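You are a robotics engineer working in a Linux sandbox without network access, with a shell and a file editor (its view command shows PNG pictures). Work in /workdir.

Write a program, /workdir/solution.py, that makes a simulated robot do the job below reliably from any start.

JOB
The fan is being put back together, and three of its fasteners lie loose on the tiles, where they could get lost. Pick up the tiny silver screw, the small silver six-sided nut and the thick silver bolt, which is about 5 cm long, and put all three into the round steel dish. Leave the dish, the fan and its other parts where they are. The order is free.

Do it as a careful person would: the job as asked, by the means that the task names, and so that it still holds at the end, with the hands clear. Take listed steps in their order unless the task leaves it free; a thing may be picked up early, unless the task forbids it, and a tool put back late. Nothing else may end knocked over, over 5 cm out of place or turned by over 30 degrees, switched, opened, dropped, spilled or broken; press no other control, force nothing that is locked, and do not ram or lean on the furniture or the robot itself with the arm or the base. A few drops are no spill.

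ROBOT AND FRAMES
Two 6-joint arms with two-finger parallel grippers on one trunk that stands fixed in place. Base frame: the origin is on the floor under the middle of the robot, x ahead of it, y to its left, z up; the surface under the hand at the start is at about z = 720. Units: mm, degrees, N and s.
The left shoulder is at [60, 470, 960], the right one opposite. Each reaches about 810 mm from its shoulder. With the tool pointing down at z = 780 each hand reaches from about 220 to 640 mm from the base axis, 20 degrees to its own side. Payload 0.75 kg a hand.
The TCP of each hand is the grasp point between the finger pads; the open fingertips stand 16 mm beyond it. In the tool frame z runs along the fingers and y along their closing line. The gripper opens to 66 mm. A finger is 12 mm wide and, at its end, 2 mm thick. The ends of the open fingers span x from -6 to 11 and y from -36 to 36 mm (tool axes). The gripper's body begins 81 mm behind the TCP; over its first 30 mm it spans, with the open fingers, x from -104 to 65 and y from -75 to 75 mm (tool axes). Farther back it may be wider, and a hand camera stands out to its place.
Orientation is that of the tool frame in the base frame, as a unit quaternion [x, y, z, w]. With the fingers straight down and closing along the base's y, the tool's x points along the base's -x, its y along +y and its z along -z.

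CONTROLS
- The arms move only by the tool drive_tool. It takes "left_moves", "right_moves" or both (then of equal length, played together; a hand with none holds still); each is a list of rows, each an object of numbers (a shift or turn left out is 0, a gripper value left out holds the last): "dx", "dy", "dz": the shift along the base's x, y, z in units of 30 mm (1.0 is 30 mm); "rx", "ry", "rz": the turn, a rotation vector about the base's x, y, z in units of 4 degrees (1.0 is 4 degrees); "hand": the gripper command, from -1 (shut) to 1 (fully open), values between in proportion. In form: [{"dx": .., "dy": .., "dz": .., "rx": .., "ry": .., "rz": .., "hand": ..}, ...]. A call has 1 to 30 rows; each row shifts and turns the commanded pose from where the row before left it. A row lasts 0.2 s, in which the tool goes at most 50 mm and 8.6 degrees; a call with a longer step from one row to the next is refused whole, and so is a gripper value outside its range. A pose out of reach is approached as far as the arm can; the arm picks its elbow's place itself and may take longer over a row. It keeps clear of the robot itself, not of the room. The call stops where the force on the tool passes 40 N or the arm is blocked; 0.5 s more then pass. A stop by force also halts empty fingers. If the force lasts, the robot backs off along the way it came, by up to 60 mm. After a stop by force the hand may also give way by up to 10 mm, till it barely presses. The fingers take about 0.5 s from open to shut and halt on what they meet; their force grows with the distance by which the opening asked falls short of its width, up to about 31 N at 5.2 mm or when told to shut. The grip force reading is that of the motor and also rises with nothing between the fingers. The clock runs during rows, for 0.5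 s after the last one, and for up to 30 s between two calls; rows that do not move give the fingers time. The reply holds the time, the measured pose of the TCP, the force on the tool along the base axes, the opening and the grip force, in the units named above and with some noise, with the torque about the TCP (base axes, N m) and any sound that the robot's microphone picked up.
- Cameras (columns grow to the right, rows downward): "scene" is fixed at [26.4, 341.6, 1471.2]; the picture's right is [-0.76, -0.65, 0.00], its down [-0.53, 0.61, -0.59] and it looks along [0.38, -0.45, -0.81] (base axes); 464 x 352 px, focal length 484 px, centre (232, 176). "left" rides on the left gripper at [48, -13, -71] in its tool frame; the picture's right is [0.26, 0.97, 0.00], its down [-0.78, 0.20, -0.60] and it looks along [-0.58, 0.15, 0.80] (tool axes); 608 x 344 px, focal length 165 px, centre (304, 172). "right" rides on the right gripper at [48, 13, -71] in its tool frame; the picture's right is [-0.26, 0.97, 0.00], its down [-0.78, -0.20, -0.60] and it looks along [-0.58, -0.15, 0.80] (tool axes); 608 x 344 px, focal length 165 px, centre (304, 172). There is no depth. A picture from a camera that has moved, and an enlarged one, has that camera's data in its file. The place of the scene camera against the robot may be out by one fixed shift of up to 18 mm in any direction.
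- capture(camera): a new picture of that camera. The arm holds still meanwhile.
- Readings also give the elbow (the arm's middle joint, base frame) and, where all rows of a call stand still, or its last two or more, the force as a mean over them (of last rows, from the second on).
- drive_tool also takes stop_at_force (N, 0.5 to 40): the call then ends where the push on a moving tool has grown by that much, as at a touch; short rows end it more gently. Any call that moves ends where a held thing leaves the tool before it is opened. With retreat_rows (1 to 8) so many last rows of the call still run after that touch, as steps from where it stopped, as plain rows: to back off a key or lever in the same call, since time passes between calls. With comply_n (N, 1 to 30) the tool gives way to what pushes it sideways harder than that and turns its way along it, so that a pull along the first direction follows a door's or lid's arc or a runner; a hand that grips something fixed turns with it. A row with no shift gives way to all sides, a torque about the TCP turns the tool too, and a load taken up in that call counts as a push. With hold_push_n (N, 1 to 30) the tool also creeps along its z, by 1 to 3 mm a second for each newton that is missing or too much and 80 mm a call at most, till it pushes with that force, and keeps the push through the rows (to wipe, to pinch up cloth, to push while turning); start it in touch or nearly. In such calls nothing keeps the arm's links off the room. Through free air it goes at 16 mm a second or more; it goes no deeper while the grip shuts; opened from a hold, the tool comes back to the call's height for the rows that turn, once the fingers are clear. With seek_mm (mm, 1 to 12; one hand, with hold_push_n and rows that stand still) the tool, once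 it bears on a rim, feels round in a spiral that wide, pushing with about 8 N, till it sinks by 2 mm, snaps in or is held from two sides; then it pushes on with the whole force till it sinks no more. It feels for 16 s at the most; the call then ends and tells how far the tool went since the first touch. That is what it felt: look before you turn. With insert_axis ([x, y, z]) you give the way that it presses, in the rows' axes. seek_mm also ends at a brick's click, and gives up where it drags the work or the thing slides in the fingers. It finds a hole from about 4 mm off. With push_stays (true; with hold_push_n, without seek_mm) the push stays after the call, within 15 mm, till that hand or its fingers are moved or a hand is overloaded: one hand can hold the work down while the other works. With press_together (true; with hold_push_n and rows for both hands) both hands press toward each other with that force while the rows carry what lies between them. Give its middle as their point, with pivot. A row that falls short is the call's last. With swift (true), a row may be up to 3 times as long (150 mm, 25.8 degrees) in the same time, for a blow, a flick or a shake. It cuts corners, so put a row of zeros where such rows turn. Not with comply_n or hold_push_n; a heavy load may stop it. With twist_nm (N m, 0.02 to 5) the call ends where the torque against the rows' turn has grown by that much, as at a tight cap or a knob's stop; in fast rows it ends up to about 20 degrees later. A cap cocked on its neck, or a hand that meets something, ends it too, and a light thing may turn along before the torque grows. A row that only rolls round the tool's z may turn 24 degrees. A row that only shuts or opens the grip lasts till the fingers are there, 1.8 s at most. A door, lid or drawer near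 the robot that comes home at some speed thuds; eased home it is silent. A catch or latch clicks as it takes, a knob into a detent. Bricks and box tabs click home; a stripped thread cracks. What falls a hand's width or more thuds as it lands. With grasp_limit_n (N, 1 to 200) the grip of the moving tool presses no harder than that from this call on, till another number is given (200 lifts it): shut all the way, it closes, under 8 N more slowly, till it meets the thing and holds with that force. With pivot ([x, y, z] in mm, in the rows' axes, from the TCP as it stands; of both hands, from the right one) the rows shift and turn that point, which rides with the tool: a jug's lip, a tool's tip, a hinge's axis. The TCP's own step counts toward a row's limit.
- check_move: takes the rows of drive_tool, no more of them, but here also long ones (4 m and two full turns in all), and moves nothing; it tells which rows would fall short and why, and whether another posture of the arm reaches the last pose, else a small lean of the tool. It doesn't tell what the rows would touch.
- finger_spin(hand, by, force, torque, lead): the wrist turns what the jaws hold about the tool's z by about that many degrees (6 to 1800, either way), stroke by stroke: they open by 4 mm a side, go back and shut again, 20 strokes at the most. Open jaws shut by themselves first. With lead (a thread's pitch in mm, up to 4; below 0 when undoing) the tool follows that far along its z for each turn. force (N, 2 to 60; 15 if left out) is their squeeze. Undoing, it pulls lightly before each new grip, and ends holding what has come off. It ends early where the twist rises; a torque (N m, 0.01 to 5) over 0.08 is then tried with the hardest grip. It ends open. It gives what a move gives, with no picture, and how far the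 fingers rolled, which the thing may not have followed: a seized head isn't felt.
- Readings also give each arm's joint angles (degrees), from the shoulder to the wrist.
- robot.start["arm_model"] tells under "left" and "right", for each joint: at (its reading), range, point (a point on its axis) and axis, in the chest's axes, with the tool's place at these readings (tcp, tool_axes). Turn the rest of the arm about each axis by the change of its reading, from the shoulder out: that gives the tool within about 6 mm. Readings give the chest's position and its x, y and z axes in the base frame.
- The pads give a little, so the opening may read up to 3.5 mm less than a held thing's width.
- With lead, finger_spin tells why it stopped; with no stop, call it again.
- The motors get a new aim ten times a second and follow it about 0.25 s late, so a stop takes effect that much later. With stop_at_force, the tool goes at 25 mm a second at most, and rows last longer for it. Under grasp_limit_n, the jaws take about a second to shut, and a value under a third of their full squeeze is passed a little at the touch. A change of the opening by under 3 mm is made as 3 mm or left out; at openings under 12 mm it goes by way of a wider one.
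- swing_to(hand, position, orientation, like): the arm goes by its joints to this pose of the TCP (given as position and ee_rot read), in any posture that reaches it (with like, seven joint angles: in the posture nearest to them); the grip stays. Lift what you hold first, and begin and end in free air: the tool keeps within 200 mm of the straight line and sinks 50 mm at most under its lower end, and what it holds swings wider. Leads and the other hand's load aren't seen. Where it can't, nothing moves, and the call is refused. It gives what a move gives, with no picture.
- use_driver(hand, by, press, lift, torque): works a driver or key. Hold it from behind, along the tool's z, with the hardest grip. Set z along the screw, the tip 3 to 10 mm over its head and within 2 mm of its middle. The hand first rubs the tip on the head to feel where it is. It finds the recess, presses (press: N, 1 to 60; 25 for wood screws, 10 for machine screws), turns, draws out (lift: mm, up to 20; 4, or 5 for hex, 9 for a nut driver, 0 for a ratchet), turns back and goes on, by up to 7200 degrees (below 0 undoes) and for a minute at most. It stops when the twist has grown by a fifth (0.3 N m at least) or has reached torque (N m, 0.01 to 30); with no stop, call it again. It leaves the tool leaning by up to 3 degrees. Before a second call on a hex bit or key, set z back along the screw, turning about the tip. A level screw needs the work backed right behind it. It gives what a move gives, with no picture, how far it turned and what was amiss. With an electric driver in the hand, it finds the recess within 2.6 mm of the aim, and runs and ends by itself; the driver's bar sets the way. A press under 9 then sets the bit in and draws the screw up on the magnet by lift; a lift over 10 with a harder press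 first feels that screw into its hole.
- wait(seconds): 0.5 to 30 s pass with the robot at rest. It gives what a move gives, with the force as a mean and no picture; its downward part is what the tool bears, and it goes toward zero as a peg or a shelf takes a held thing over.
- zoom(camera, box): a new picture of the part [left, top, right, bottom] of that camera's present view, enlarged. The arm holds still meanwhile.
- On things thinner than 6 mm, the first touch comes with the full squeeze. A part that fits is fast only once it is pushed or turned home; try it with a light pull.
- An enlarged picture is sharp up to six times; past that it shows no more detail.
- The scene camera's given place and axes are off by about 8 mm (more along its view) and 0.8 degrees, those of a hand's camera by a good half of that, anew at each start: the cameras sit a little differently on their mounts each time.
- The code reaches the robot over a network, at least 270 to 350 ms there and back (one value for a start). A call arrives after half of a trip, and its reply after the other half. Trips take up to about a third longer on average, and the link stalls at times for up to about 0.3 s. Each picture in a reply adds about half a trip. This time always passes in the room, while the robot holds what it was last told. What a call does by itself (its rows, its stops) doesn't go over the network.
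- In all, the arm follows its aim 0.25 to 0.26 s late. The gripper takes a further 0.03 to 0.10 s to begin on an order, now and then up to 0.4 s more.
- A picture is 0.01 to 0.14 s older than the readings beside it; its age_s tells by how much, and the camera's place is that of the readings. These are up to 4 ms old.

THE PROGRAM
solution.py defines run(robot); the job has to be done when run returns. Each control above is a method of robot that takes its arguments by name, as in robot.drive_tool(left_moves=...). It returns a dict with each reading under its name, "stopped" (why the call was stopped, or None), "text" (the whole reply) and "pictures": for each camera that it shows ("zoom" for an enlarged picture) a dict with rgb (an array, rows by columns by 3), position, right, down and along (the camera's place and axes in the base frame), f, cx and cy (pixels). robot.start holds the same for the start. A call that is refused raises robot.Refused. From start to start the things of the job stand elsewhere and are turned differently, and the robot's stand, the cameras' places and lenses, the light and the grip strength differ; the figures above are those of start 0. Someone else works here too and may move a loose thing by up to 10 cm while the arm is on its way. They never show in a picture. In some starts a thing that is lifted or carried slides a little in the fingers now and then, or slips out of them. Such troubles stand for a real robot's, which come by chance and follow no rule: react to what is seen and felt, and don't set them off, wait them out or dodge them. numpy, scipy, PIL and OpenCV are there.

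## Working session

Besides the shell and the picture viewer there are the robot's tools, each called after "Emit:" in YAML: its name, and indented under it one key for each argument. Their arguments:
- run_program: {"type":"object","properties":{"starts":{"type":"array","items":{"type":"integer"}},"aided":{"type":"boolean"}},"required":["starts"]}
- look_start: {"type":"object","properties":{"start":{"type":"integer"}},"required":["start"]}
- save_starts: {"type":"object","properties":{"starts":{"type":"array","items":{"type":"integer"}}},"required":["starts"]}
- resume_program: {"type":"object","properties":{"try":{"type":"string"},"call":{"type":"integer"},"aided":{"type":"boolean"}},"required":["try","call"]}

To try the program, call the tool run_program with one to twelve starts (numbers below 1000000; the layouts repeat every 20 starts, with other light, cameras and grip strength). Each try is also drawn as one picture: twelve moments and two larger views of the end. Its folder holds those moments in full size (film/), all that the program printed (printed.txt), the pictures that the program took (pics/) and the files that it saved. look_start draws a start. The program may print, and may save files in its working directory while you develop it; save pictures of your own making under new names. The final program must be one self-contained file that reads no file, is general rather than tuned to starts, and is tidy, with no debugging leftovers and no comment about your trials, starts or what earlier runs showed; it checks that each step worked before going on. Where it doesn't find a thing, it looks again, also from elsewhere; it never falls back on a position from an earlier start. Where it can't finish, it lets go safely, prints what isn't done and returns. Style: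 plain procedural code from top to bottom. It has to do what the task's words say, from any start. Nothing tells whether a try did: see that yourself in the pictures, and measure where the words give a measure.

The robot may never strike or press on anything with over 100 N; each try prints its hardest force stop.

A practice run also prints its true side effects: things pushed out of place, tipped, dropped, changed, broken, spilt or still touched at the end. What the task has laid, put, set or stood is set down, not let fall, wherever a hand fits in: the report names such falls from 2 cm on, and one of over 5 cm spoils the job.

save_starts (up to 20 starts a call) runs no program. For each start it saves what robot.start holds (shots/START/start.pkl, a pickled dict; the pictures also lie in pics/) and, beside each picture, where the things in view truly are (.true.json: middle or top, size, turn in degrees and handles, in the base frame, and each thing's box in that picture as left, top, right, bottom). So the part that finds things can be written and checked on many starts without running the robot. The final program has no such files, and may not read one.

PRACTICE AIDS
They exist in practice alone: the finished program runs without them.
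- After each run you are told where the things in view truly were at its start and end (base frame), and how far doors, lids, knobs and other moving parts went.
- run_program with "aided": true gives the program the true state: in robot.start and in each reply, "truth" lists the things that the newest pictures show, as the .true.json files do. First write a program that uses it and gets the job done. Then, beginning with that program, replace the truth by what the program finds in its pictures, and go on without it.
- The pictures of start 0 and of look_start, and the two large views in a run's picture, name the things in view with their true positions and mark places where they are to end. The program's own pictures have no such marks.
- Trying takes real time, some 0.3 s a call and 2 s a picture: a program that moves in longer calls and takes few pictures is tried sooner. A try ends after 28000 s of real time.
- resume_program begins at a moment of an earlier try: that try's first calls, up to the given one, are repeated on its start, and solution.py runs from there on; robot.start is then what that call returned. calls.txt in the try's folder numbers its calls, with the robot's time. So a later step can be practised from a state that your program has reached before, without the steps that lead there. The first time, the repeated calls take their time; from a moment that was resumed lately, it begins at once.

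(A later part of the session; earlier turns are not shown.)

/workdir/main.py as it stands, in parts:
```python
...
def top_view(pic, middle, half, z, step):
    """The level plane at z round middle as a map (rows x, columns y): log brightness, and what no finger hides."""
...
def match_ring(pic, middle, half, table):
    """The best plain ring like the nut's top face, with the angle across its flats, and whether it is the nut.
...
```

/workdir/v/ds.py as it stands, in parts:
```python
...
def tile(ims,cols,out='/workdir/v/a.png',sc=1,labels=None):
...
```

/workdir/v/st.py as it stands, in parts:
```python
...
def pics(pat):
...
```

```bash
cd /workdir; ls runs | tail -15; for s in 18 22 25; do echo == $s; grep -v "z aim\|set_gap\|find_specks\|-> {}" runs/009_start$s/trace.txt | grep -n -B12 -A6 "out of sight" | cut -c1-220 | head -70; grep truth runs/009_start$s/trace.txt; done
```

```text
008_start7
008_start8
008_start9
009_start11
009_start12
009_start13
009_start14
009_start15
009_start16
009_start17
009_start18
009_start19
009_start22
009_start25
009_start26
== 18
22- 20  24.6   plan_grasp (left, nut) -> [-6.4  0.   0. ]  
23- 21  30.4   travel (left, [444.1 166.5 830.   -6.4   0.    0. ]) -> None  
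24- 23  31.9   find_fasteners (pic, [444.1 166.5], 50, 720.00, None) -> {nut:0.89@[454.9 166. ]/26}  
25- 24  31.9   match_dish (pic, [379.   -0.9], 120) -> (0.52, [394.8  -3.2])  
26- 24  31.9   spot_dish (left, [379.   -0.9], 120) -> True  
27- 24  31.9   plan_grasp (left, nut) -> [-4.  0.  0.]  
28- 24  31.9 confirm  -> [-4.  0.  0.]  
29- 24  31.9 > hover (left, nut, [-4.  0.  0.])
30- 25  36.3   approach (left, [454.9 166.  815.   -4.    0.    0. ]) -> None err [ 0.7  1.3  0.2  0.3  0.8 -0.5] 
31- 26  36.3   find_fasteners (pic, [454.9 166. ], 50, 720.00, nut) -> {nut:0.77@[456.2 165.8]/28}  
32- 26  36.3   miss (left, nut) -> [0.7 1.4]  
33- 27  40.1   approach (left, [456.2 165.8 780.   -4.    0.    0. ]) -> None err [-2.7  1.  -1.5  0.3  0.4 -0.2] 
34: 28  40.1   !! hover the nut went out of sight
35: 28  40.1 PRINT the nut went out of sight
36- 28  40.1 > search (nut)
37- 28  40.1 search  -> True  
38- 28  40.1 > confirm (left, nut)
39- 28  40.1   plan_grasp (left, nut) -> [-1.7  0.   0. ]  
40- 30  44.6   travel (left, [456.2 165.8 830.   -1.7   0.    0. ]) -> None  
41- 31  44.6   find_fasteners (pic, [456.2 165.8], 50, 720.00, None) -> {nut:0.72@[456.2 165.8]/26}  
42- 32  44.6   match_dish (pic, [394.8  -3.2], 120) -> (0.39, [398.5  -3.9])  
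43- 32  44.6   spot_dish (left, [394.8  -3.2], 120) -> True  
44- 32  44.6   plan_grasp (left, nut) -> [-3.1  0.   0. ]  
45- 32  44.6 confirm  -> [-3.1  0.   0. ]  
46- 32  44.6 > hover (left, nut, [-3.1  0.   0. ])
47- 33  49.3   approach (left, [456.2 165.8 815.   -3.1   0.    0. ]) -> None err [ 2.6 -0.6  1.9  0.1  0.6 -0.4] 
48- 34  49.3   find_fasteners (pic, [456.2 165.8], 50, 720.00, nut) -> {nut:0.82@[456.  165.8]/25}  
49- 34  49.3   miss (left, nut) -> [2.9 0.5]  
50- 35  53.3   approach (left, [456.  165.8 780.   -3.1   0.    0. ]) -> None err [-2.9  0.9 -2.7  0.1  0.2 -0.1] 
51: 36  53.3   !! hover the nut went out of sight
52: 36  53.3 PRINT the nut went out of sight
53- 36  53.3 > search (nut)
54- 36  53.3 search  -> True  
55- 36  53.3 > confirm (left, nut)
56- 36  53.3   plan_grasp (left, nut) -> [-4.5  0.   0. ]  
57- 38  57.7   travel (left, [456.  165.8 830.   -4.5   0.    0. ]) -> None  
58- 39  57.7   find_fasteners (pic, [456.  165.8], 50, 720.00, None) -> {nut:0.87@[456.2 165.8]/25}  
  0   0.0 truth {dish:[382.  -3. 741.], nut:[458. 163. 723.], bolt:[ 363. -150.  725.]}
258 358.8 truth {dish:[382.  -3. 741.], nut:[354.  15. 737.], bolt:[371. -38. 739.], screw:[407.  16. 737.]}
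== 22
37- 72  81.6   plan_grasp (left, nut) -> [10.3 20.   0. ]  
38- 73  92.1   travel (left, [533.5 346.2 830.   10.3  20.    0. ]) -> None  
39- 75  93.6   find_fasteners (pic, [533.5 346.2], 50, 720.00, None) -> {nut:0.60@[530.9 353. ]/-17}  
40- 76  93.6   match_dish (pic, [304.5 -23.1], 120) -> (0.00, [  95.2 -232.3])  
41- 76  93.6   spot_dish (left, [304.5 -23.1], 120) -> False  
42- 76  93.6   plan_grasp (left, nut) -> [12.8 15.   0. ]  
43- 76  93.6 confirm  -> [12.8 15.   0. ]  
44- 76  93.6 > hover (left, nut, [12.8 15.   0. ])
45- 77  98.7   approach (left, [530.9 353.  815.   12.8  15.    0. ]) -> None err [-1.6  1.3 -1.  -0.   0.3 -0.5] 
46- 78  98.7   find_fasteners (pic, [530.9 353. ], 50, 720.00, nut) -> {nut:0.64@[531.3 354.1]/-17}  
47- 78  98.7   miss (left, nut) -> [1.9 0.7]  
48- 79 102.4   approach (left, [531.3 354.1 780.   12.8  15.    0. ]) -> None err [-2.2  0.7 -1.3 -0.1  0.  -0.2] 
49: 80 102.4   !! hover the nut went out of sight
50: 80 102.4 PRINT the nut went out of sight
51- 80 102.4 > search (nut)
52- 80 102.4 search  -> True  
53- 80 102.4 > confirm (left, nut)
54- 80 102.4   plan_grasp (left, nut) -> [12.9 15.   0. ]  
55- 82 106.9   travel (left, [531.3 354.1 830.   12.9  15.    0. ]) -> None  
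56- 84 109.8   travel (left, [506.9 348.5 830.   12.9  27.    0. ]) -> None  
  0   0.0 truth {dish:[310. -10. 741.], nut:[529. 360. 723.], bolt:[ 363. -150.  725.]}
255 358.9 truth {dish:[310. -10. 741.], nut:[327.   7. 737.], bolt:[307. -56. 739.], screw:[293. -20. 737.]}
== 25
45- 78 100.1   plan_grasp (left, nut) -> [-16.4  15.    0. ]  
46- 79 106.2   travel (left, [522.4 312.5 830.  -16.4  15.    0. ]) -> None  
47- 81 107.6   find_fasteners (pic, [522.4 312.5], 50, 720.00, None) -> {nut:0.60@[523.9 311.2]/8}  
48- 82 107.6   match_dish (pic, [425.5  11.4], 120) -> (0.21, [481.8  16.6])  
49- 82 107.6   spot_dish (left, [425.5  11.4], 120) -> False  
50- 82 107.6   plan_grasp (left, nut) -> [-81.2   0.    0. ]  
51- 82 107.6 confirm  -> [-81.2   0.    0. ]  
52- 82 107.6 > hover (left, nut, [-81.2   0.    0. ])
53- 83 114.3   approach (left, [523.9 311.2 815.  -81.2   0.    0. ]) -> None err [-0.8  0.3 -1.9  0.2  0.9 -1. ] 
54- 84 114.3   find_fasteners (pic, [523.9 311.2], 50, 720.00, nut) -> {nut:0.45@[522.4 307.4]/5}  
55- 84 114.3   miss (left, nut) -> [3.9 1.4]  
56- 85 118.2   approach (left, [522.4 307.4 780.  -81.2   0.    0. ]) -> None err [-2.2  0.7 -2.1  0.   0.7 -1.2] 
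57: 86 118.2   !! hover the nut went out of sight
58: 86 118.2 PRINT the nut went out of sight
59- 86 118.2 > search (nut)
60- 86 118.2 search  -> True  
61- 86 118.2 > confirm (left, nut)
62- 86 118.2   plan_grasp (left, nut) -> [-84.7   0.    0. ]  
63- 88 122.5   travel (left, [522.4 307.4 830.  -84.7   0.    0. ]) -> None  
64- 90 125.3   travel (left, [520.1 332.3 830.  -84.7  12.    0. ]) -> None  
  0   0.0 truth {dish:[422.   1. 741.], nut:[523. 314. 723.], bolt:[ 413. -150.  725.]}
278 388.9 truth {dish:[422.   0. 741.], nut:[398.  21. 737.], bolt:[433. -33. 740.], screw:[437.  22. 737.]}
```

```bash
cd /workdir; cat v/st.py v/sh.py
```

```text
import sys; from ds import *
sys.path.insert(0,'/workdir'); import main as m
np.set_printoptions(precision=1,suppress=True,linewidth=200)
def pics(pat):
    for n,L in load(pat):
        T0=None
        for e in L:
            if e['tag']=='pic':
                if T0 is None and 'bolt' in e['T']: T0=e['T']['bolt']+[42,310,-3]
                if T0 is not None: e['T'].setdefault('screw',T0)
                e['run']=n
                yield e
def crop(p,at,z=724,half=40,step=0.33):
    g=np.arange(-half,half,step); X,Y=np.meshgrid(at[0]+g,at[1]+g,indexing='ij')
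    uv=m.project(p,np.dstack([X,Y,np.full_like(X,z)])).astype(np.float32)-.5
    return cv2.remap(p['rgb'],uv[...,0],uv[...,1],cv2.INTER_LINEAR)
if __name__=='__main__':
    sc={}; ims=[];lab=[]
    for e in pics(sys.argv[1]):
        for name,a,r in e.get('calls',[]):
            if name=='find_fasteners':
                ctx=e['stack'][0] if e['stack'] else '-'
                for k,t in r.items():
                    ok=k in e['T'] and np.linalg.norm(t['at']-e['T'][k][:2])<(45 if ctx=='search' else 25)
                    sc.setdefault((ctx,k,ok),[]).append(int(t['score']*100))
                    if not ok: ims.append(crop(e['pic'],t['at'],a[2]+4)); lab.append('%s %d %s %.2f %d,%d'%(e['run'][9:],e['n'],k,t['score'],*t['at']))
    for k in sorted(sc): print(k,sorted(sc[k]))
    if ims: tile(ims[:48],8,labels=lab,sc=0.8)
# usage: sh.py run n1 n2 ... ; tiles logged pictures
import sys; from ds import *
run=sys.argv[1]; ns=list(map(int,sys.argv[2:]))
L=load(run)[0][1]
P={e['n']:e for e in L if e['tag']=='pic'}
tile([P[n]['pic']['rgb'] for n in ns],3 if len(ns)>4 else 2,labels=ns,sc=0.8 if len(ns)>4 else 1)
```

```bash
cd /workdir/v; python3 - <<'E'
from st import *
ims=[];lab=[]
for run,ns in (('009_start18',(28,36)),('009_start22',(80,)),('009_start25',(86,))):
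    for e in pics(run):
        if e['n'] in ns:
            p=e['pic']; ims.append(p['rgb']); lab.append('%s %d'%(run,e['n']))
            print(run,e['n'],e['T'].get('nut'),[ (c[0],c[1][:1],c[2]) for c in e['calls']])
            a=e['calls'][0][1]
            print(m.match_ring(p,a[0],a[1],a[2]))
tile(ims,2,labels=lab,sc=1)
E
for s in 18 22 25; do echo == $s; grep -v "z aim\|set_gap\|find_specks\|-> {}" ../runs/009_start$s/trace.txt | grep -n -A30 "out of sight" | cut -c1-200 | tail -32; done
```

```text
009_start18 28 [458. 163. 723.] [('find_fasteners', [array([456.2, 165.8])], {})]
({'score': 0.4495094542454678, 'at': array([456.4, 167.6]), 'angle': np.float32(-0.40645632)}, False)
009_start18 36 [458. 163. 723.] [('find_fasteners', [array([456. , 165.8])], {})]
({'score': 0.47380360929617765, 'at': array([456.8, 167.8]), 'angle': np.float32(0.22020817)}, False)
009_start22 80 [593. 362. 723.] [('find_fasteners', [array([531.3, 354.1])], {})]
({'score': 0.1933425919006048, 'at': array([490.7, 397.4]), 'angle': np.float32(0.10278333)}, False)
009_start25 86 [552. 371. 723.] [('find_fasteners', [array([522.4, 307.4])], {})]
({'score': 0.17115251280788368, 'at': array([548.7, 350.5]), 'angle': np.float32(0.046455484)}, False)
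== 18
51: 36  53.3   !! hover the nut went out of sight
52: 36  53.3 PRINT the nut went out of sight
53- 36  53.3 > search (nut)
54- 36  53.3 search  -> True  
55- 36  53.3 > confirm (left, nut)
56- 36  53.3   plan_grasp (left, nut) -> [-4.5  0.   0. ]  
57- 38  57.7   travel (left, [456.  165.8 830.   -4.5   0.    0. ]) -> None  
58- 39  57.7   find_fasteners (pic, [456.  165.8], 50, 720.00, None) -> {nut:0.87@[456.2 165.8]/25}  
59- 40  57.7   match_dish (pic, [398.5  -3.9], 120) -> (0.40, [399.3  -4.7])  
60- 40  57.7   spot_dish (left, [398.5  -3.9], 120) -> True  
61- 40  57.7   plan_grasp (left, nut) -> [-4.7  0.   0. ]  
62- 40  57.7 confirm  -> [-4.7  0.   0. ]  
63- 40  57.7 > hover (left, nut, [-4.7  0.   0. ])
64- 41  62.0   approach (left, [456.2 165.8 815.   -4.7   0.    0. ]) -> None err [ 2.3 -1.7  1.9  0.1  0.5 -0.2] 
65- 42  62.0   find_fasteners (pic, [456.2 165.8], 50, 720.00, nut) -> {nut:0.82@[456.  165.4]/26}  
66- 42  62.0   miss (left, nut) -> [2.6 1. ]  
67- 43  65.9   approach (left, [456.  165.4 780.   -4.7   0.    0. ]) -> None err [-0.8  2.1 -1.7  0.1 -0.   0. ] 
68- 44  65.9   find_fasteners (pic, [456.  165.4], 50, 720.00, nut) -> {nut:0.54@[457.9 167.3]/27}  
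69- 44  65.9   miss (left, nut) -> [2.7 0.1]  
70- 45  69.8   approach (left, [457.9 167.3 740.   -4.7   0.    0. ]) -> None err [-2.   0.3 -0.5  0.1 -0.   0.1] 
71- 46  69.8   find_fasteners (pic, [457.9 167.3], 50, 720.00, nut) -> {nut:0.71@[459.7 168.7]/15}  
72- 46  69.8   miss (left, nut) -> [3.7 1.3]  
73- 46  69.8 > pinch (left, nut, [-4.7  0.   0. ])
74- 46  69.8   > touch_down (left, 720.00)
75- 55  80.5   touch_down  -> 720.58  
76- 56  80.5   find_fasteners (pic, [459.7 168.7], 50, 720.58, nut) -> {nut:0.66@[460.6 168.9]/27}  
77- 56  80.5   miss (left, nut) -> [4.1 2.3]  
78- 57  85.0   approach (left, [460.6 168.9 740.6  -4.7   0.    0. ]) -> None err [-1.4 -0.3 -0.3  0.1 -0.2  0.1] 
79- 57  85.0   > touch_down (left, 720.00)
80- 67  96.0   touch_down  -> 720.15  
81- 68  96.0   find_fasteners (pic, [460.6 168.9], 50, 720.15, nut) -> {nut:0.58@[461.  168.9]/10}  
82- 68  96.0   miss (left, nut) -> [1.  1.6]  
== 22
49: 80 102.4   !! hover the nut went out of sight
50: 80 102.4 PRINT the nut went out of sight
51- 80 102.4 > search (nut)
52- 80 102.4 search  -> True  
53- 80 102.4 > confirm (left, nut)
54- 80 102.4   plan_grasp (left, nut) -> [12.9 15.   0. ]  
55- 82 106.9   travel (left, [531.3 354.1 830.   12.9  15.    0. ]) -> None  
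56- 84 109.8   travel (left, [506.9 348.5 830.   12.9  27.    0. ]) -> None  
57- 85 109.8   !! confirm the nut is not where it was seen
58- 85 109.8 PRINT the nut is not where it was seen
59- 85 109.8 > search (nut)
60- 86 112.9   travel (left, [472.6 330.  940.    0.   24.    0. ]) -> None  
61- 88 114.4   match_dish (pic, [560. 330.], 200) -> (0.26, [588.5 527.8])  
62- 88 114.4   spot_dish (left, [560. 330.], 200) -> False  
63- 90 114.4   find_fasteners (pic, [597.8 353.8], 50, 720.00, None) -> {nut:0.54@[598.2 350.9]/-9}  
64- 92 114.4 search  -> True  [2.0s]
65- 92 114.4 > confirm (left, nut)
66- 92 114.4   plan_grasp (left, nut) -> [80.  0.  0.]  
67- 93 123.6   travel (left, [598.2 350.9 830.   80.    0.    0. ]) -> None  
68- 95 125.1   find_fasteners (pic, [598.2 350.9], 50, 720.00, None) -> {nut:0.69@[594.9 355.5]/-12}  
69- 96 125.1   match_dish (pic, [304.5 -23.1], 120) -> (0.00, [  95.2 -232.3])  
70- 96 125.1   spot_dish (left, [304.5 -23.1], 120) -> False  
71- 96 125.1   plan_grasp (left, nut) -> [17.7 15.   0. ]  
72- 96 125.1 confirm  -> [17.7 15.   0. ]  
73- 96 125.1 > hover (left, nut, [17.7 15.   0. ])
74- 97 131.8   approach (left, [594.9 355.5 815.   17.7  15.    0. ]) -> None err [ 2.5 -0.9 -0.   0.1  0.4 -0.4] 
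75- 98 131.8   find_fasteners (pic, [594.9 355.5], 50, 720.00, nut) -> {nut:0.71@[595.6 356.4]/-28}  
76- 98 131.8   miss (left, nut) -> [1.2 2.3]  
77- 99 135.8   approach (left, [595.6 356.4 780.   17.7  15.    0. ]) -> None err [-1.8  1.2 -0.9  0.   0.3 -0.3] 
78-100 135.8   find_fasteners (pic, [595.6 356.4], 50, 720.00, nut) -> {nut:0.73@[594.7 358.4]/-2}  
79-100 135.8   miss (left, nut) -> [1.1 0.5]  
80-101 139.9   approach (left, [594.7 358.4 740.   17.7  15.    0. ]) -> None err [-3.   0.1 -2.4 -0.  -0.  -0.1] 
== 25
57: 86 118.2   !! hover the nut went out of sight
58: 86 118.2 PRINT the nut went out of sight
59- 86 118.2 > search (nut)
60- 86 118.2 search  -> True  
61- 86 118.2 > confirm (left, nut)
62- 86 118.2   plan_grasp (left, nut) -> [-84.7   0.    0. ]  
63- 88 122.5   travel (left, [522.4 307.4 830.  -84.7   0.    0. ]) -> None  
64- 90 125.3   travel (left, [520.1 332.3 830.  -84.7  12.    0. ]) -> None  
65- 91 125.3   !! confirm the nut is not where it was seen
66- 91 125.3 PRINT the nut is not where it was seen
67- 91 125.3 > search (nut)
68- 92 130.4   travel (left, [472.6 330.  940.    0.   24.    0. ]) -> None  
69- 94 131.9   match_dish (pic, [560. 330.], 200) -> (0.23, [618.4 141.2])  
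70- 94 131.9   spot_dish (left, [560. 330.], 200) -> False  
71- 96 131.9   find_fasteners (pic, [547.2 365.2], 50, 720.00, None) -> {nut:0.75@[546.6 366.3]/8}  
72-101 131.9 search  -> True  [4.2s]
73-101 131.9 > confirm (left, nut)
74-101 131.9   plan_grasp (left, nut) -> [-81.2   0.    0. ]  
75-102 144.9   travel (left, [546.6 366.3 830.  -81.2   0.    0. ]) -> None  
76-104 146.5   find_fasteners (pic, [546.6 366.3], 50, 720.00, None) -> {nut:0.63@[551.2 363.9]/10}  
77-105 146.5   match_dish (pic, [425.5  11.4], 120) -> (0.10, [498.3 106.6])  
78-105 146.5   spot_dish (left, [425.5  11.4], 120) -> False  
79-105 146.5   plan_grasp (left, nut) -> [-79.6   5.    0. ]  
80-105 146.5 confirm  -> [-79.6   5.    0. ]  [1.1s]
81-105 146.5 > hover (left, nut, [-79.6   5.    0. ])
82-106 151.8   approach (left, [551.2 363.9 815.  -79.6   5.    0. ]) -> None err [ 1.4 -1.   2.1 -0.   0.5 -0.8] 
83-107 151.8   find_fasteners (pic, [551.2 363.9], 50, 720.00, nut) -> {nut:0.45@[551.4 364.4]/9}  
84-107 151.8   miss (left, nut) -> [1.6 0.9]  
85-108 155.9   approach (left, [551.4 364.4 780.  -79.6   5.    0. ]) -> None err [-2.2  1.  -3.4 -0.   0.3 -1.2] 
86-109 155.9   find_fasteners (pic, [551.4 364.4], 50, 720.00, nut) -> {nut:0.55@[552.1 366.6]/2}  
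87-109 155.9   miss (left, nut) -> [0.7 3.1]  
88-110 159.9   approach (left, [552.1 366.6 740.  -79.6   5.    0. ]) -> None err [-2.3  0.3 -0.9 -0.   0.2 -1.5] 
```

View /workdir/v/a.png

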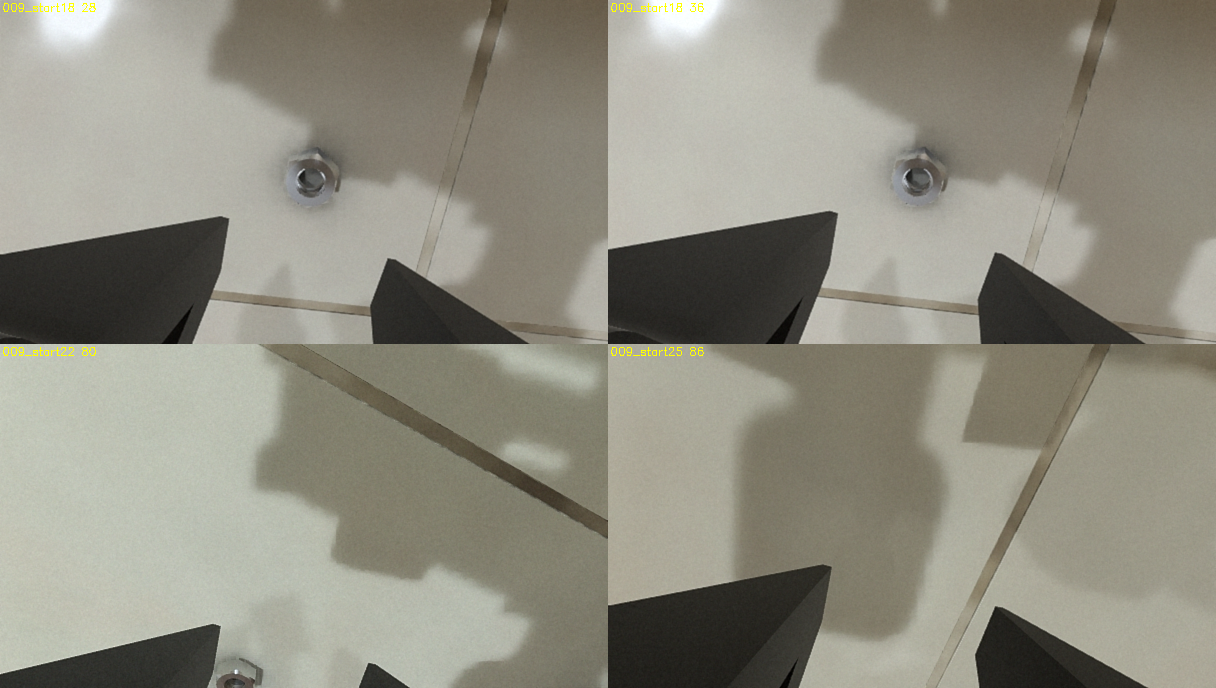

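```bash
cd /workdir; for s in 14 15; do echo == $s; grep -v "z aim\|set_gap\|find_specks\|-> {}" runs/009_start$s/trace.txt | grep "plan_release\|look_into_dish\|truth\|touch_down  ->\|PRINT\|spot_dish.*False" | cut -c1-220; done; for d in runs/009_*; do tail -1 $d/trace.txt; done
```

```text
== 14
  0   0.0 truth {dish:[365.  21. 741.], nut:[398. 294. 723.], bolt:[ 363. -150.  725.]}
 46  59.5   spot_dish (left, [300. 330.], 200) -> False  
 58  72.4   spot_dish (left, [385.    2.4], 120) -> False  
 73  95.3   touch_down  -> 721.21  
 76 100.3   plan_release (left, nut) -> [362.5  15.4 734.    0.    0.    0. ]  
 78 104.0   plan_release (left, nut) -> [388.8  23.7 734.    0.    0.    0. ]  
 89 117.8     touch_down  -> 737.79  
 95 125.2 > look_into_dish (left, (nut))
107 130.1 look_into_dish  -> {nut:0.74@[20.5 18.1]/24}  [5.4s]
126 169.1   touch_down  -> 722.40  
129 174.0   plan_release (left, screw) -> [346.   -4.6 734.    0.    0.    0. ]  
141 189.0     touch_down  -> 738.21  
147 196.7 > look_into_dish (left, (nut, screw))
156 201.8 look_into_dish  -> {nut:0.67@[25.8 11.4]/25, screw:0.84@[-11.6 -15.4]/184}  [3.2s]
177 240.4   touch_down  -> 719.88  
180 245.3   plan_release (right, bolt) -> [336.3  25.2 734.  -15.    5.    0. ]  
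182 248.2   plan_release (right, bolt) -> [355.5  39.9 734.   45.   10.    0. ]  
201 271.9     touch_down  -> 733.79  
207 279.5 > look_into_dish (right, (nut, screw, bolt))
219 283.0 look_into_dish  -> {nut:0.59@[20.8 21.3]/28, bolt:0.84@[-13.7  14.9]/43, screw:0.94@[-15.   -7.5]/180}  [5.0s]
220 296.4 PRINT The nut is in the dish.
220 296.4 PRINT The screw is in the dish.
220 296.4 PRINT The bolt is in the dish.
220 296.4 truth {dish:[365.  21. 741.], nut:[387.  36. 737.], bolt:[351.  30. 740.], screw:[350.  10. 737.]}
== 15
  0   0.0 truth {dish:[320.   4. 741.], nut:[382. 127. 723.], bolt:[ 363. -150.  725.]}
 33  44.1   touch_down  -> 721.25  
 44  58.4   touch_down  -> 721.28  
 47  63.5   plan_release (left, nut) -> [335.7 -12.1 734.    0.    0.    0. ]  
 49  66.1   plan_release (left, nut) -> [344.   -6.9 734.    0.    0.    0. ]  
 61  80.7     touch_down  -> 735.92  
 67  88.4 > look_into_dish (left, (nut))
 79  93.3 look_into_dish  -> {nut:0.82@[22.8  8.2]/29}  [5.3s]
 98 131.9   touch_down  -> 721.09  
101 137.0   plan_release (left, screw) -> [300.7 -22.1 734.    0.    0.    0. ]  
113 152.3     touch_down  -> 735.33  
119 160.2 > look_into_dish (left, (nut, screw))
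129 165.3 look_into_dish  -> {nut:0.81@[21.7  7.4]/-29, screw:0.92@[-14.4  -5.8]/201}  [3.7s]
159 215.3   touch_down  -> 719.62  
162 220.4   plan_release (right, bolt) -> [307.2  24.2 734.    0.    0.    0. ]  
175 236.9     touch_down  -> 732.98  
181 244.7 > look_into_dish (right, (nut, screw, bolt))
192 249.8 look_into_dish  -> {nut:0.53@[24.1 11.4]/-29, screw:0.99@[-10.2  -5.5]/206, bolt:0.81@[-18.5  12.5]/0}  [4.6s]
193 262.5 PRINT The nut is in the dish.
193 262.5 PRINT The screw is in the dish.
193 262.5 PRINT The bolt is in the dish.
193 262.5 truth {dish:[320.   4. 741.], nut:[344.   9. 737.], bolt:[303.  13. 739.], screw:[309.  -4. 737.]}
206 270.6 truth {dish:[315. -27. 741.], nut:[335.  -3. 737.], bolt:[321. -54. 740.], screw:[291. -24. 737.]}
234 312.3 truth {screw:[301. -31. 737.], dish:[324. -28. 741.], nut:[337.  -5. 737.], bolt:[331. -58. 739.]}
246 344.8 truth {dish:[314.  15. 741.], nut:[337.  25. 737.], bolt:[314. -23. 739.], screw:[282.  24. 737.]}
220 296.4 truth {dish:[365.  21. 741.], nut:[387.  36. 737.], bolt:[351.  30. 740.], screw:[350.  10. 737.]}
193 262.5 truth {dish:[320.   4. 741.], nut:[344.   9. 737.], bolt:[303.  13. 739.], screw:[309.  -4. 737.]}
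255 339.6 truth {dish:[374.   3. 741.], nut:[385.  26. 737.], bolt:[378. -24. 740.], screw:[352.   5. 737.]}
249 334.2 truth {dish:[306. -20. 741.], nut:[325.  -3. 737.], bolt:[309. -55. 740.], screw:[279. -20. 737.]}
258 358.8 truth {dish:[382.  -3. 741.], nut:[354.  15. 737.], bolt:[371. -38. 739.], screw:[407.  16. 737.]}
233 299.6 truth {dish:[330.  65. 741.], nut:[351.  68. 737.], bolt:[312.  36. 739.], screw:[310.  71. 737.]}
255 358.9 truth {dish:[310. -10. 741.], nut:[327.   7. 737.], bolt:[307. -56. 739.], screw:[293. -20. 737.]}
278 388.9 truth {dish:[422.   0. 741.], nut:[398.  21. 737.], bolt:[433. -33. 740.], screw:[437.  22. 737.]}
238 317.2 truth {dish:[353. -27. 741.], nut:[321. -12. 737.], bolt:[356. -52. 739.], screw:[362.   3. 737.]}
```

```bash
cd /workdir/v; python3 st.py '009_*'
```

```text
('confirm', 'bolt', np.True_) [64, 70, 74, 76, 77, 81, 83, 84, 84, 85, 86, 88]
('confirm', 'nut', np.True_) [38, 46, 54, 59, 60, 62, 63, 69, 71, 73, 76, 79, 81, 86, 89, 93]
('confirm', 'screw', np.True_) [90, 94, 95, 96, 97, 97, 98, 99, 99, 99, 99, 99, 99]
('hover', 'bolt', np.True_) [34, 56, 58, 60, 62, 63, 64, 66, 66, 67, 70, 72, 72, 72, 73, 74, 74, 75, 75, 76, 76, 76, 78, 79, 79, 79, 80, 80, 81, 81, 82, 83, 83, 83, 83, 83, 86, 86, 87]
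('hover', 'nut', np.True_) [42, 44, 45, 45, 46, 47, 48, 49, 50, 53, 54, 55, 56, 57, 58, 59, 59, 60, 60, 61, 61, 63, 64, 64, 65, 66, 67, 69, 69, 69, 70, 70, 71, 73, 73, 76, 77, 78, 78, 79, 81, 82, 83, 91, 94]
('hover', 'screw', np.True_) [72, 74, 77, 77, 79, 80, 82, 83, 88, 89, 91, 92, 93, 95, 95, 96, 96, 97, 97, 98, 98, 98, 99, 99, 99, 99, 99, 99, 99, 99, 99, 99, 99, 99, 99, 99, 99, 99, 99, 99, 99, 99]
('look_into_dish', 'bolt', np.True_) [48, 49, 56, 56, 59, 68, 69, 71, 74, 76, 77, 80, 84, 84, 86, 90, 95, 95, 96, 96, 97]
('look_into_dish', 'nut', np.True_) [39, 40, 40, 40, 42, 42, 43, 43, 43, 44, 44, 45, 46, 46, 48, 48, 48, 48, 49, 49, 50, 50, 51, 51, 51, 51, 51, 51, 51, 51, 52, 52, 52, 52, 53, 53, 53, 53, 53, 54, 54, 54, 54, 55, 55, 55, 55, 55, 55, 56, 56, 56, 56, 56, 56, 57, 57, 57, 57, 57, 57, 57, 58, 58, 58, 58, 59, 59, 59, 59, 60, 60, 61, 61, 62, 62, 63, 63, 64, 66, 67, 69, 73, 73, 74, 77, 77, 77, 77, 77, 78, 78, 79, 79, 79, 79, 79, 80, 80, 81, 81, 81, 81, 81, 81, 81, 81, 82, 83, 84, 84, 84, 87, 88, 90, 91, 92, 92, 92, 92, 92, 92, 92, 92, 92, 93, 93, 93, 93, 93, 94]
('look_into_dish', 'screw', np.False_) [69, 73, 75]
('look_into_dish', 'screw', np.True_) [70, 72, 73, 73, 74, 74, 75, 75, 75, 76, 76, 76, 77, 83, 83, 88, 88, 88, 89, 90, 92, 92, 92, 93, 93, 93, 93, 94, 94, 96, 97, 97, 97, 97, 97, 97, 97, 98, 98, 98, 98, 98, 98, 99, 99, 99, 99, 99, 99, 99, 99, 99, 99, 99, 99, 99, 99, 99, 99, 99, 99, 99, 100]
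('pinch', 'bolt', np.True_) [31, 56, 64, 64, 64, 66, 66, 68, 68, 68, 69, 71, 79, 79]
('pinch', 'nut', np.True_) [41, 50, 51, 53, 55, 56, 57, 57, 58, 58, 58, 59, 60, 64, 66, 67, 70, 77]
('pinch', 'screw', np.True_) [74, 77, 77, 78, 79, 82, 84, 84, 86, 86, 86, 87, 88, 88, 90, 92, 96, 98]
('search', 'bolt', np.True_) [45, 49, 51, 51, 52, 54, 55, 61, 65, 65, 69, 71, 72, 72, 76, 78, 79, 79, 79, 80, 82, 83, 84, 84, 88]
('search', 'nut', np.True_) [43, 51, 52, 53, 55, 57, 57, 57, 60, 64, 64, 65, 70, 71, 75, 75, 75, 93]
('search', 'screw', np.False_) [68, 68, 68, 69, 71, 72, 72, 73, 74, 74, 75, 76, 76, 76, 76, 77, 78, 79, 79, 81, 81, 81, 84, 87, 87, 89]
('search', 'screw', np.True_) [72, 72, 73, 75, 87, 90, 92, 93, 94, 95, 96, 97, 97, 98, 98, 98, 99, 99, 99, 99, 99, 99, 99, 99]
```

```bash
cd /workdir/v; cat > e7.py <<'E'
from st import *
rows={}
for pat in ('008_*','009_*'):
  for e in pics(pat):
    for name,a,r in e.get('calls',[]):
        if name=='find_fasteners':
            ctx=e['stack'][0] if e['stack'] else '-'
            for k,t in r.items():
                ok=k in e['T'] and np.linalg.norm(t['at']-e['T'][k][:2])<(45 if ctx=='search' else 25)
                g,seen=m.top_view(e['pic'],t['at'],20,a[2],1.0)
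                b=np.exp(np.median(g[seen>0]))-25 if seen.any() else -1
                rows.setdefault((ctx,k,bool(ok)),[]).append((int(b),int(t['score']*100)))
for k in sorted(rows):
    v=sorted(rows[k]); print(k,len(v),v[:12] if k[2] else v)
E
python3 e7.py
```

```text
('confirm', 'bolt', True) 12 [(95, 74), (105, 81), (107, 64), (108, 84), (113, 77), (116, 76), (118, 83), (132, 70), (145, 85), (161, 88), (162, 86), (183, 84)]
('confirm', 'nut', True) 16 [(101, 63), (128, 38), (128, 73), (132, 79), (135, 81), (142, 46), (146, 54), (151, 59), (153, 62), (157, 69), (158, 71), (165, 86)]
('confirm', 'screw', True) 13 [(76, 94), (112, 90), (115, 99), (133, 95), (134, 99), (135, 99), (138, 99), (142, 97), (148, 98), (149, 99), (157, 96), (161, 99)]
('hover', 'bolt', True) 61 [(71, 56), (78, 60), (80, 76), (86, 75), (86, 78), (88, 66), (89, 57), (89, 66), (90, 60), (91, 72), (91, 79), (93, 74)]
('hover', 'nut', True) 74 [(63, 60), (65, 69), (73, 59), (73, 64), (74, 70), (84, 68), (84, 78), (87, 58), (87, 59), (87, 69), (88, 64), (89, 55)]
('hover', 'screw', False) 3 [(129, 62), (143, 65), (144, 62)]
('hover', 'screw', True) 64 [(59, 83), (61, 91), (62, 82), (68, 83), (69, 77), (70, 98), (78, 79), (82, 99), (83, 99), (85, 89), (87, 87), (87, 88)]
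('look_into_dish', 'bolt', False) 8 [(49, 45), (64, 47), (68, 45), (81, 45), (93, 45), (93, 48), (100, 45), (206, 48)]
('look_into_dish', 'bolt', True) 54 [(48, 46), (51, 46), (54, 71), (54, 80), (58, 84), (59, 48), (59, 76), (62, 56), (62, 80), (63, 55), (64, 45), (64, 48)]
('look_into_dish', 'nut', True) 182 [(46, 50), (47, 48), (47, 53), (48, 43), (48, 45), (48, 46), (49, 46), (50, 40), (52, 50), (52, 52), (52, 56), (53, 39)]
('look_into_dish', 'screw', False) 20 [(47, 72), (49, 76), (57, 70), (58, 62), (60, 68), (60, 76), (61, 71), (63, 63), (70, 65), (75, 64), (78, 63), (79, 73), (83, 64), (90, 69), (92, 66), (99, 64), (138, 75), (166, 64), (251, 65), (254, 67)]
('look_into_dish', 'screw', True) 82 [(46, 99), (50, 81), (55, 70), (56, 75), (56, 97), (56, 98), (57, 74), (57, 90), (57, 93), (59, 81), (59, 85), (61, 99)]
('pick_up', 'bolt', True) 8 [(69, 56), (76, 63), (77, 62), (78, 52), (82, 67), (83, 66), (85, 62), (99, 65)]
('pick_up', 'nut', True) 10 [(60, 62), (67, 52), (71, 55), (73, 47), (78, 45), (81, 62), (82, 61), (89, 57), (97, 71), (102, 54)]
('pick_up', 'screw', False) 1 [(90, 64)]
('pick_up', 'screw', True) 10 [(48, 81), (48, 83), (69, 79), (75, 84), (81, 85), (91, 82), (102, 81), (112, 93), (125, 95), (135, 91)]
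('pinch', 'bolt', True) 14 [(65, 68), (68, 64), (72, 64), (72, 79), (76, 56), (78, 66), (80, 79), (82, 66), (85, 64), (85, 69), (93, 71), (102, 31)]
('pinch', 'nut', True) 18 [(46, 57), (49, 58), (56, 58), (61, 59), (70, 58), (70, 77), (77, 53), (78, 56), (78, 60), (81, 41), (91, 51), (91, 67)]
('pinch', 'screw', True) 18 [(47, 78), (54, 96), (61, 77), (61, 79), (66, 82), (66, 86), (67, 77), (67, 92), (68, 86), (69, 86), (71, 84), (73, 74)]
('search', 'bolt', False) 4 [(109, 57), (117, 51), (120, 46), (121, 47)]
('search', 'bolt', True) 46 [(123, 51), (123, 74), (125, 54), (126, 54), (133, 53), (134, 69), (136, 77), (137, 69), (137, 76), (139, 47), (139, 70), (142, 84)]
('search', 'nut', False) 13 [(115, 46), (120, 52), (127, 41), (129, 52), (130, 48), (131, 48), (133, 42), (135, 42), (138, 43), (138, 45), (142, 44), (155, 42), (165, 40)]
('search', 'nut', True) 27 [(75, 64), (122, 67), (124, 67), (124, 71), (127, 64), (129, 93), (131, 91), (135, 54), (140, 75), (141, 75), (142, 78), (149, 60)]
('search', 'screw', False) 40 [(14, 71), (21, 81), (21, 84), (22, 74), (22, 76), (22, 76), (22, 76), (22, 77), (22, 78), (22, 78), (24, 77), (24, 79), (30, 68), (34, 81), (36, 79), (38, 67), (40, 76), (41, 72), (41, 87), (42, 76), (43, 81), (43, 87), (44, 72), (44, 74), (53, 73), (62, 75), (62, 81), (72, 89), (92, 68), (95, 69), (120, 72), (135, 63), (140, 65), (141, 62), (145, 76), (152, 76), (153, 77), (154, 75), (155, 71), (158, 68)]
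('search', 'screw', True) 38 [(117, 88), (117, 98), (122, 85), (126, 94), (129, 85), (130, 95), (131, 85), (131, 92), (132, 87), (134, 87), (137, 97), (138, 99)]
```

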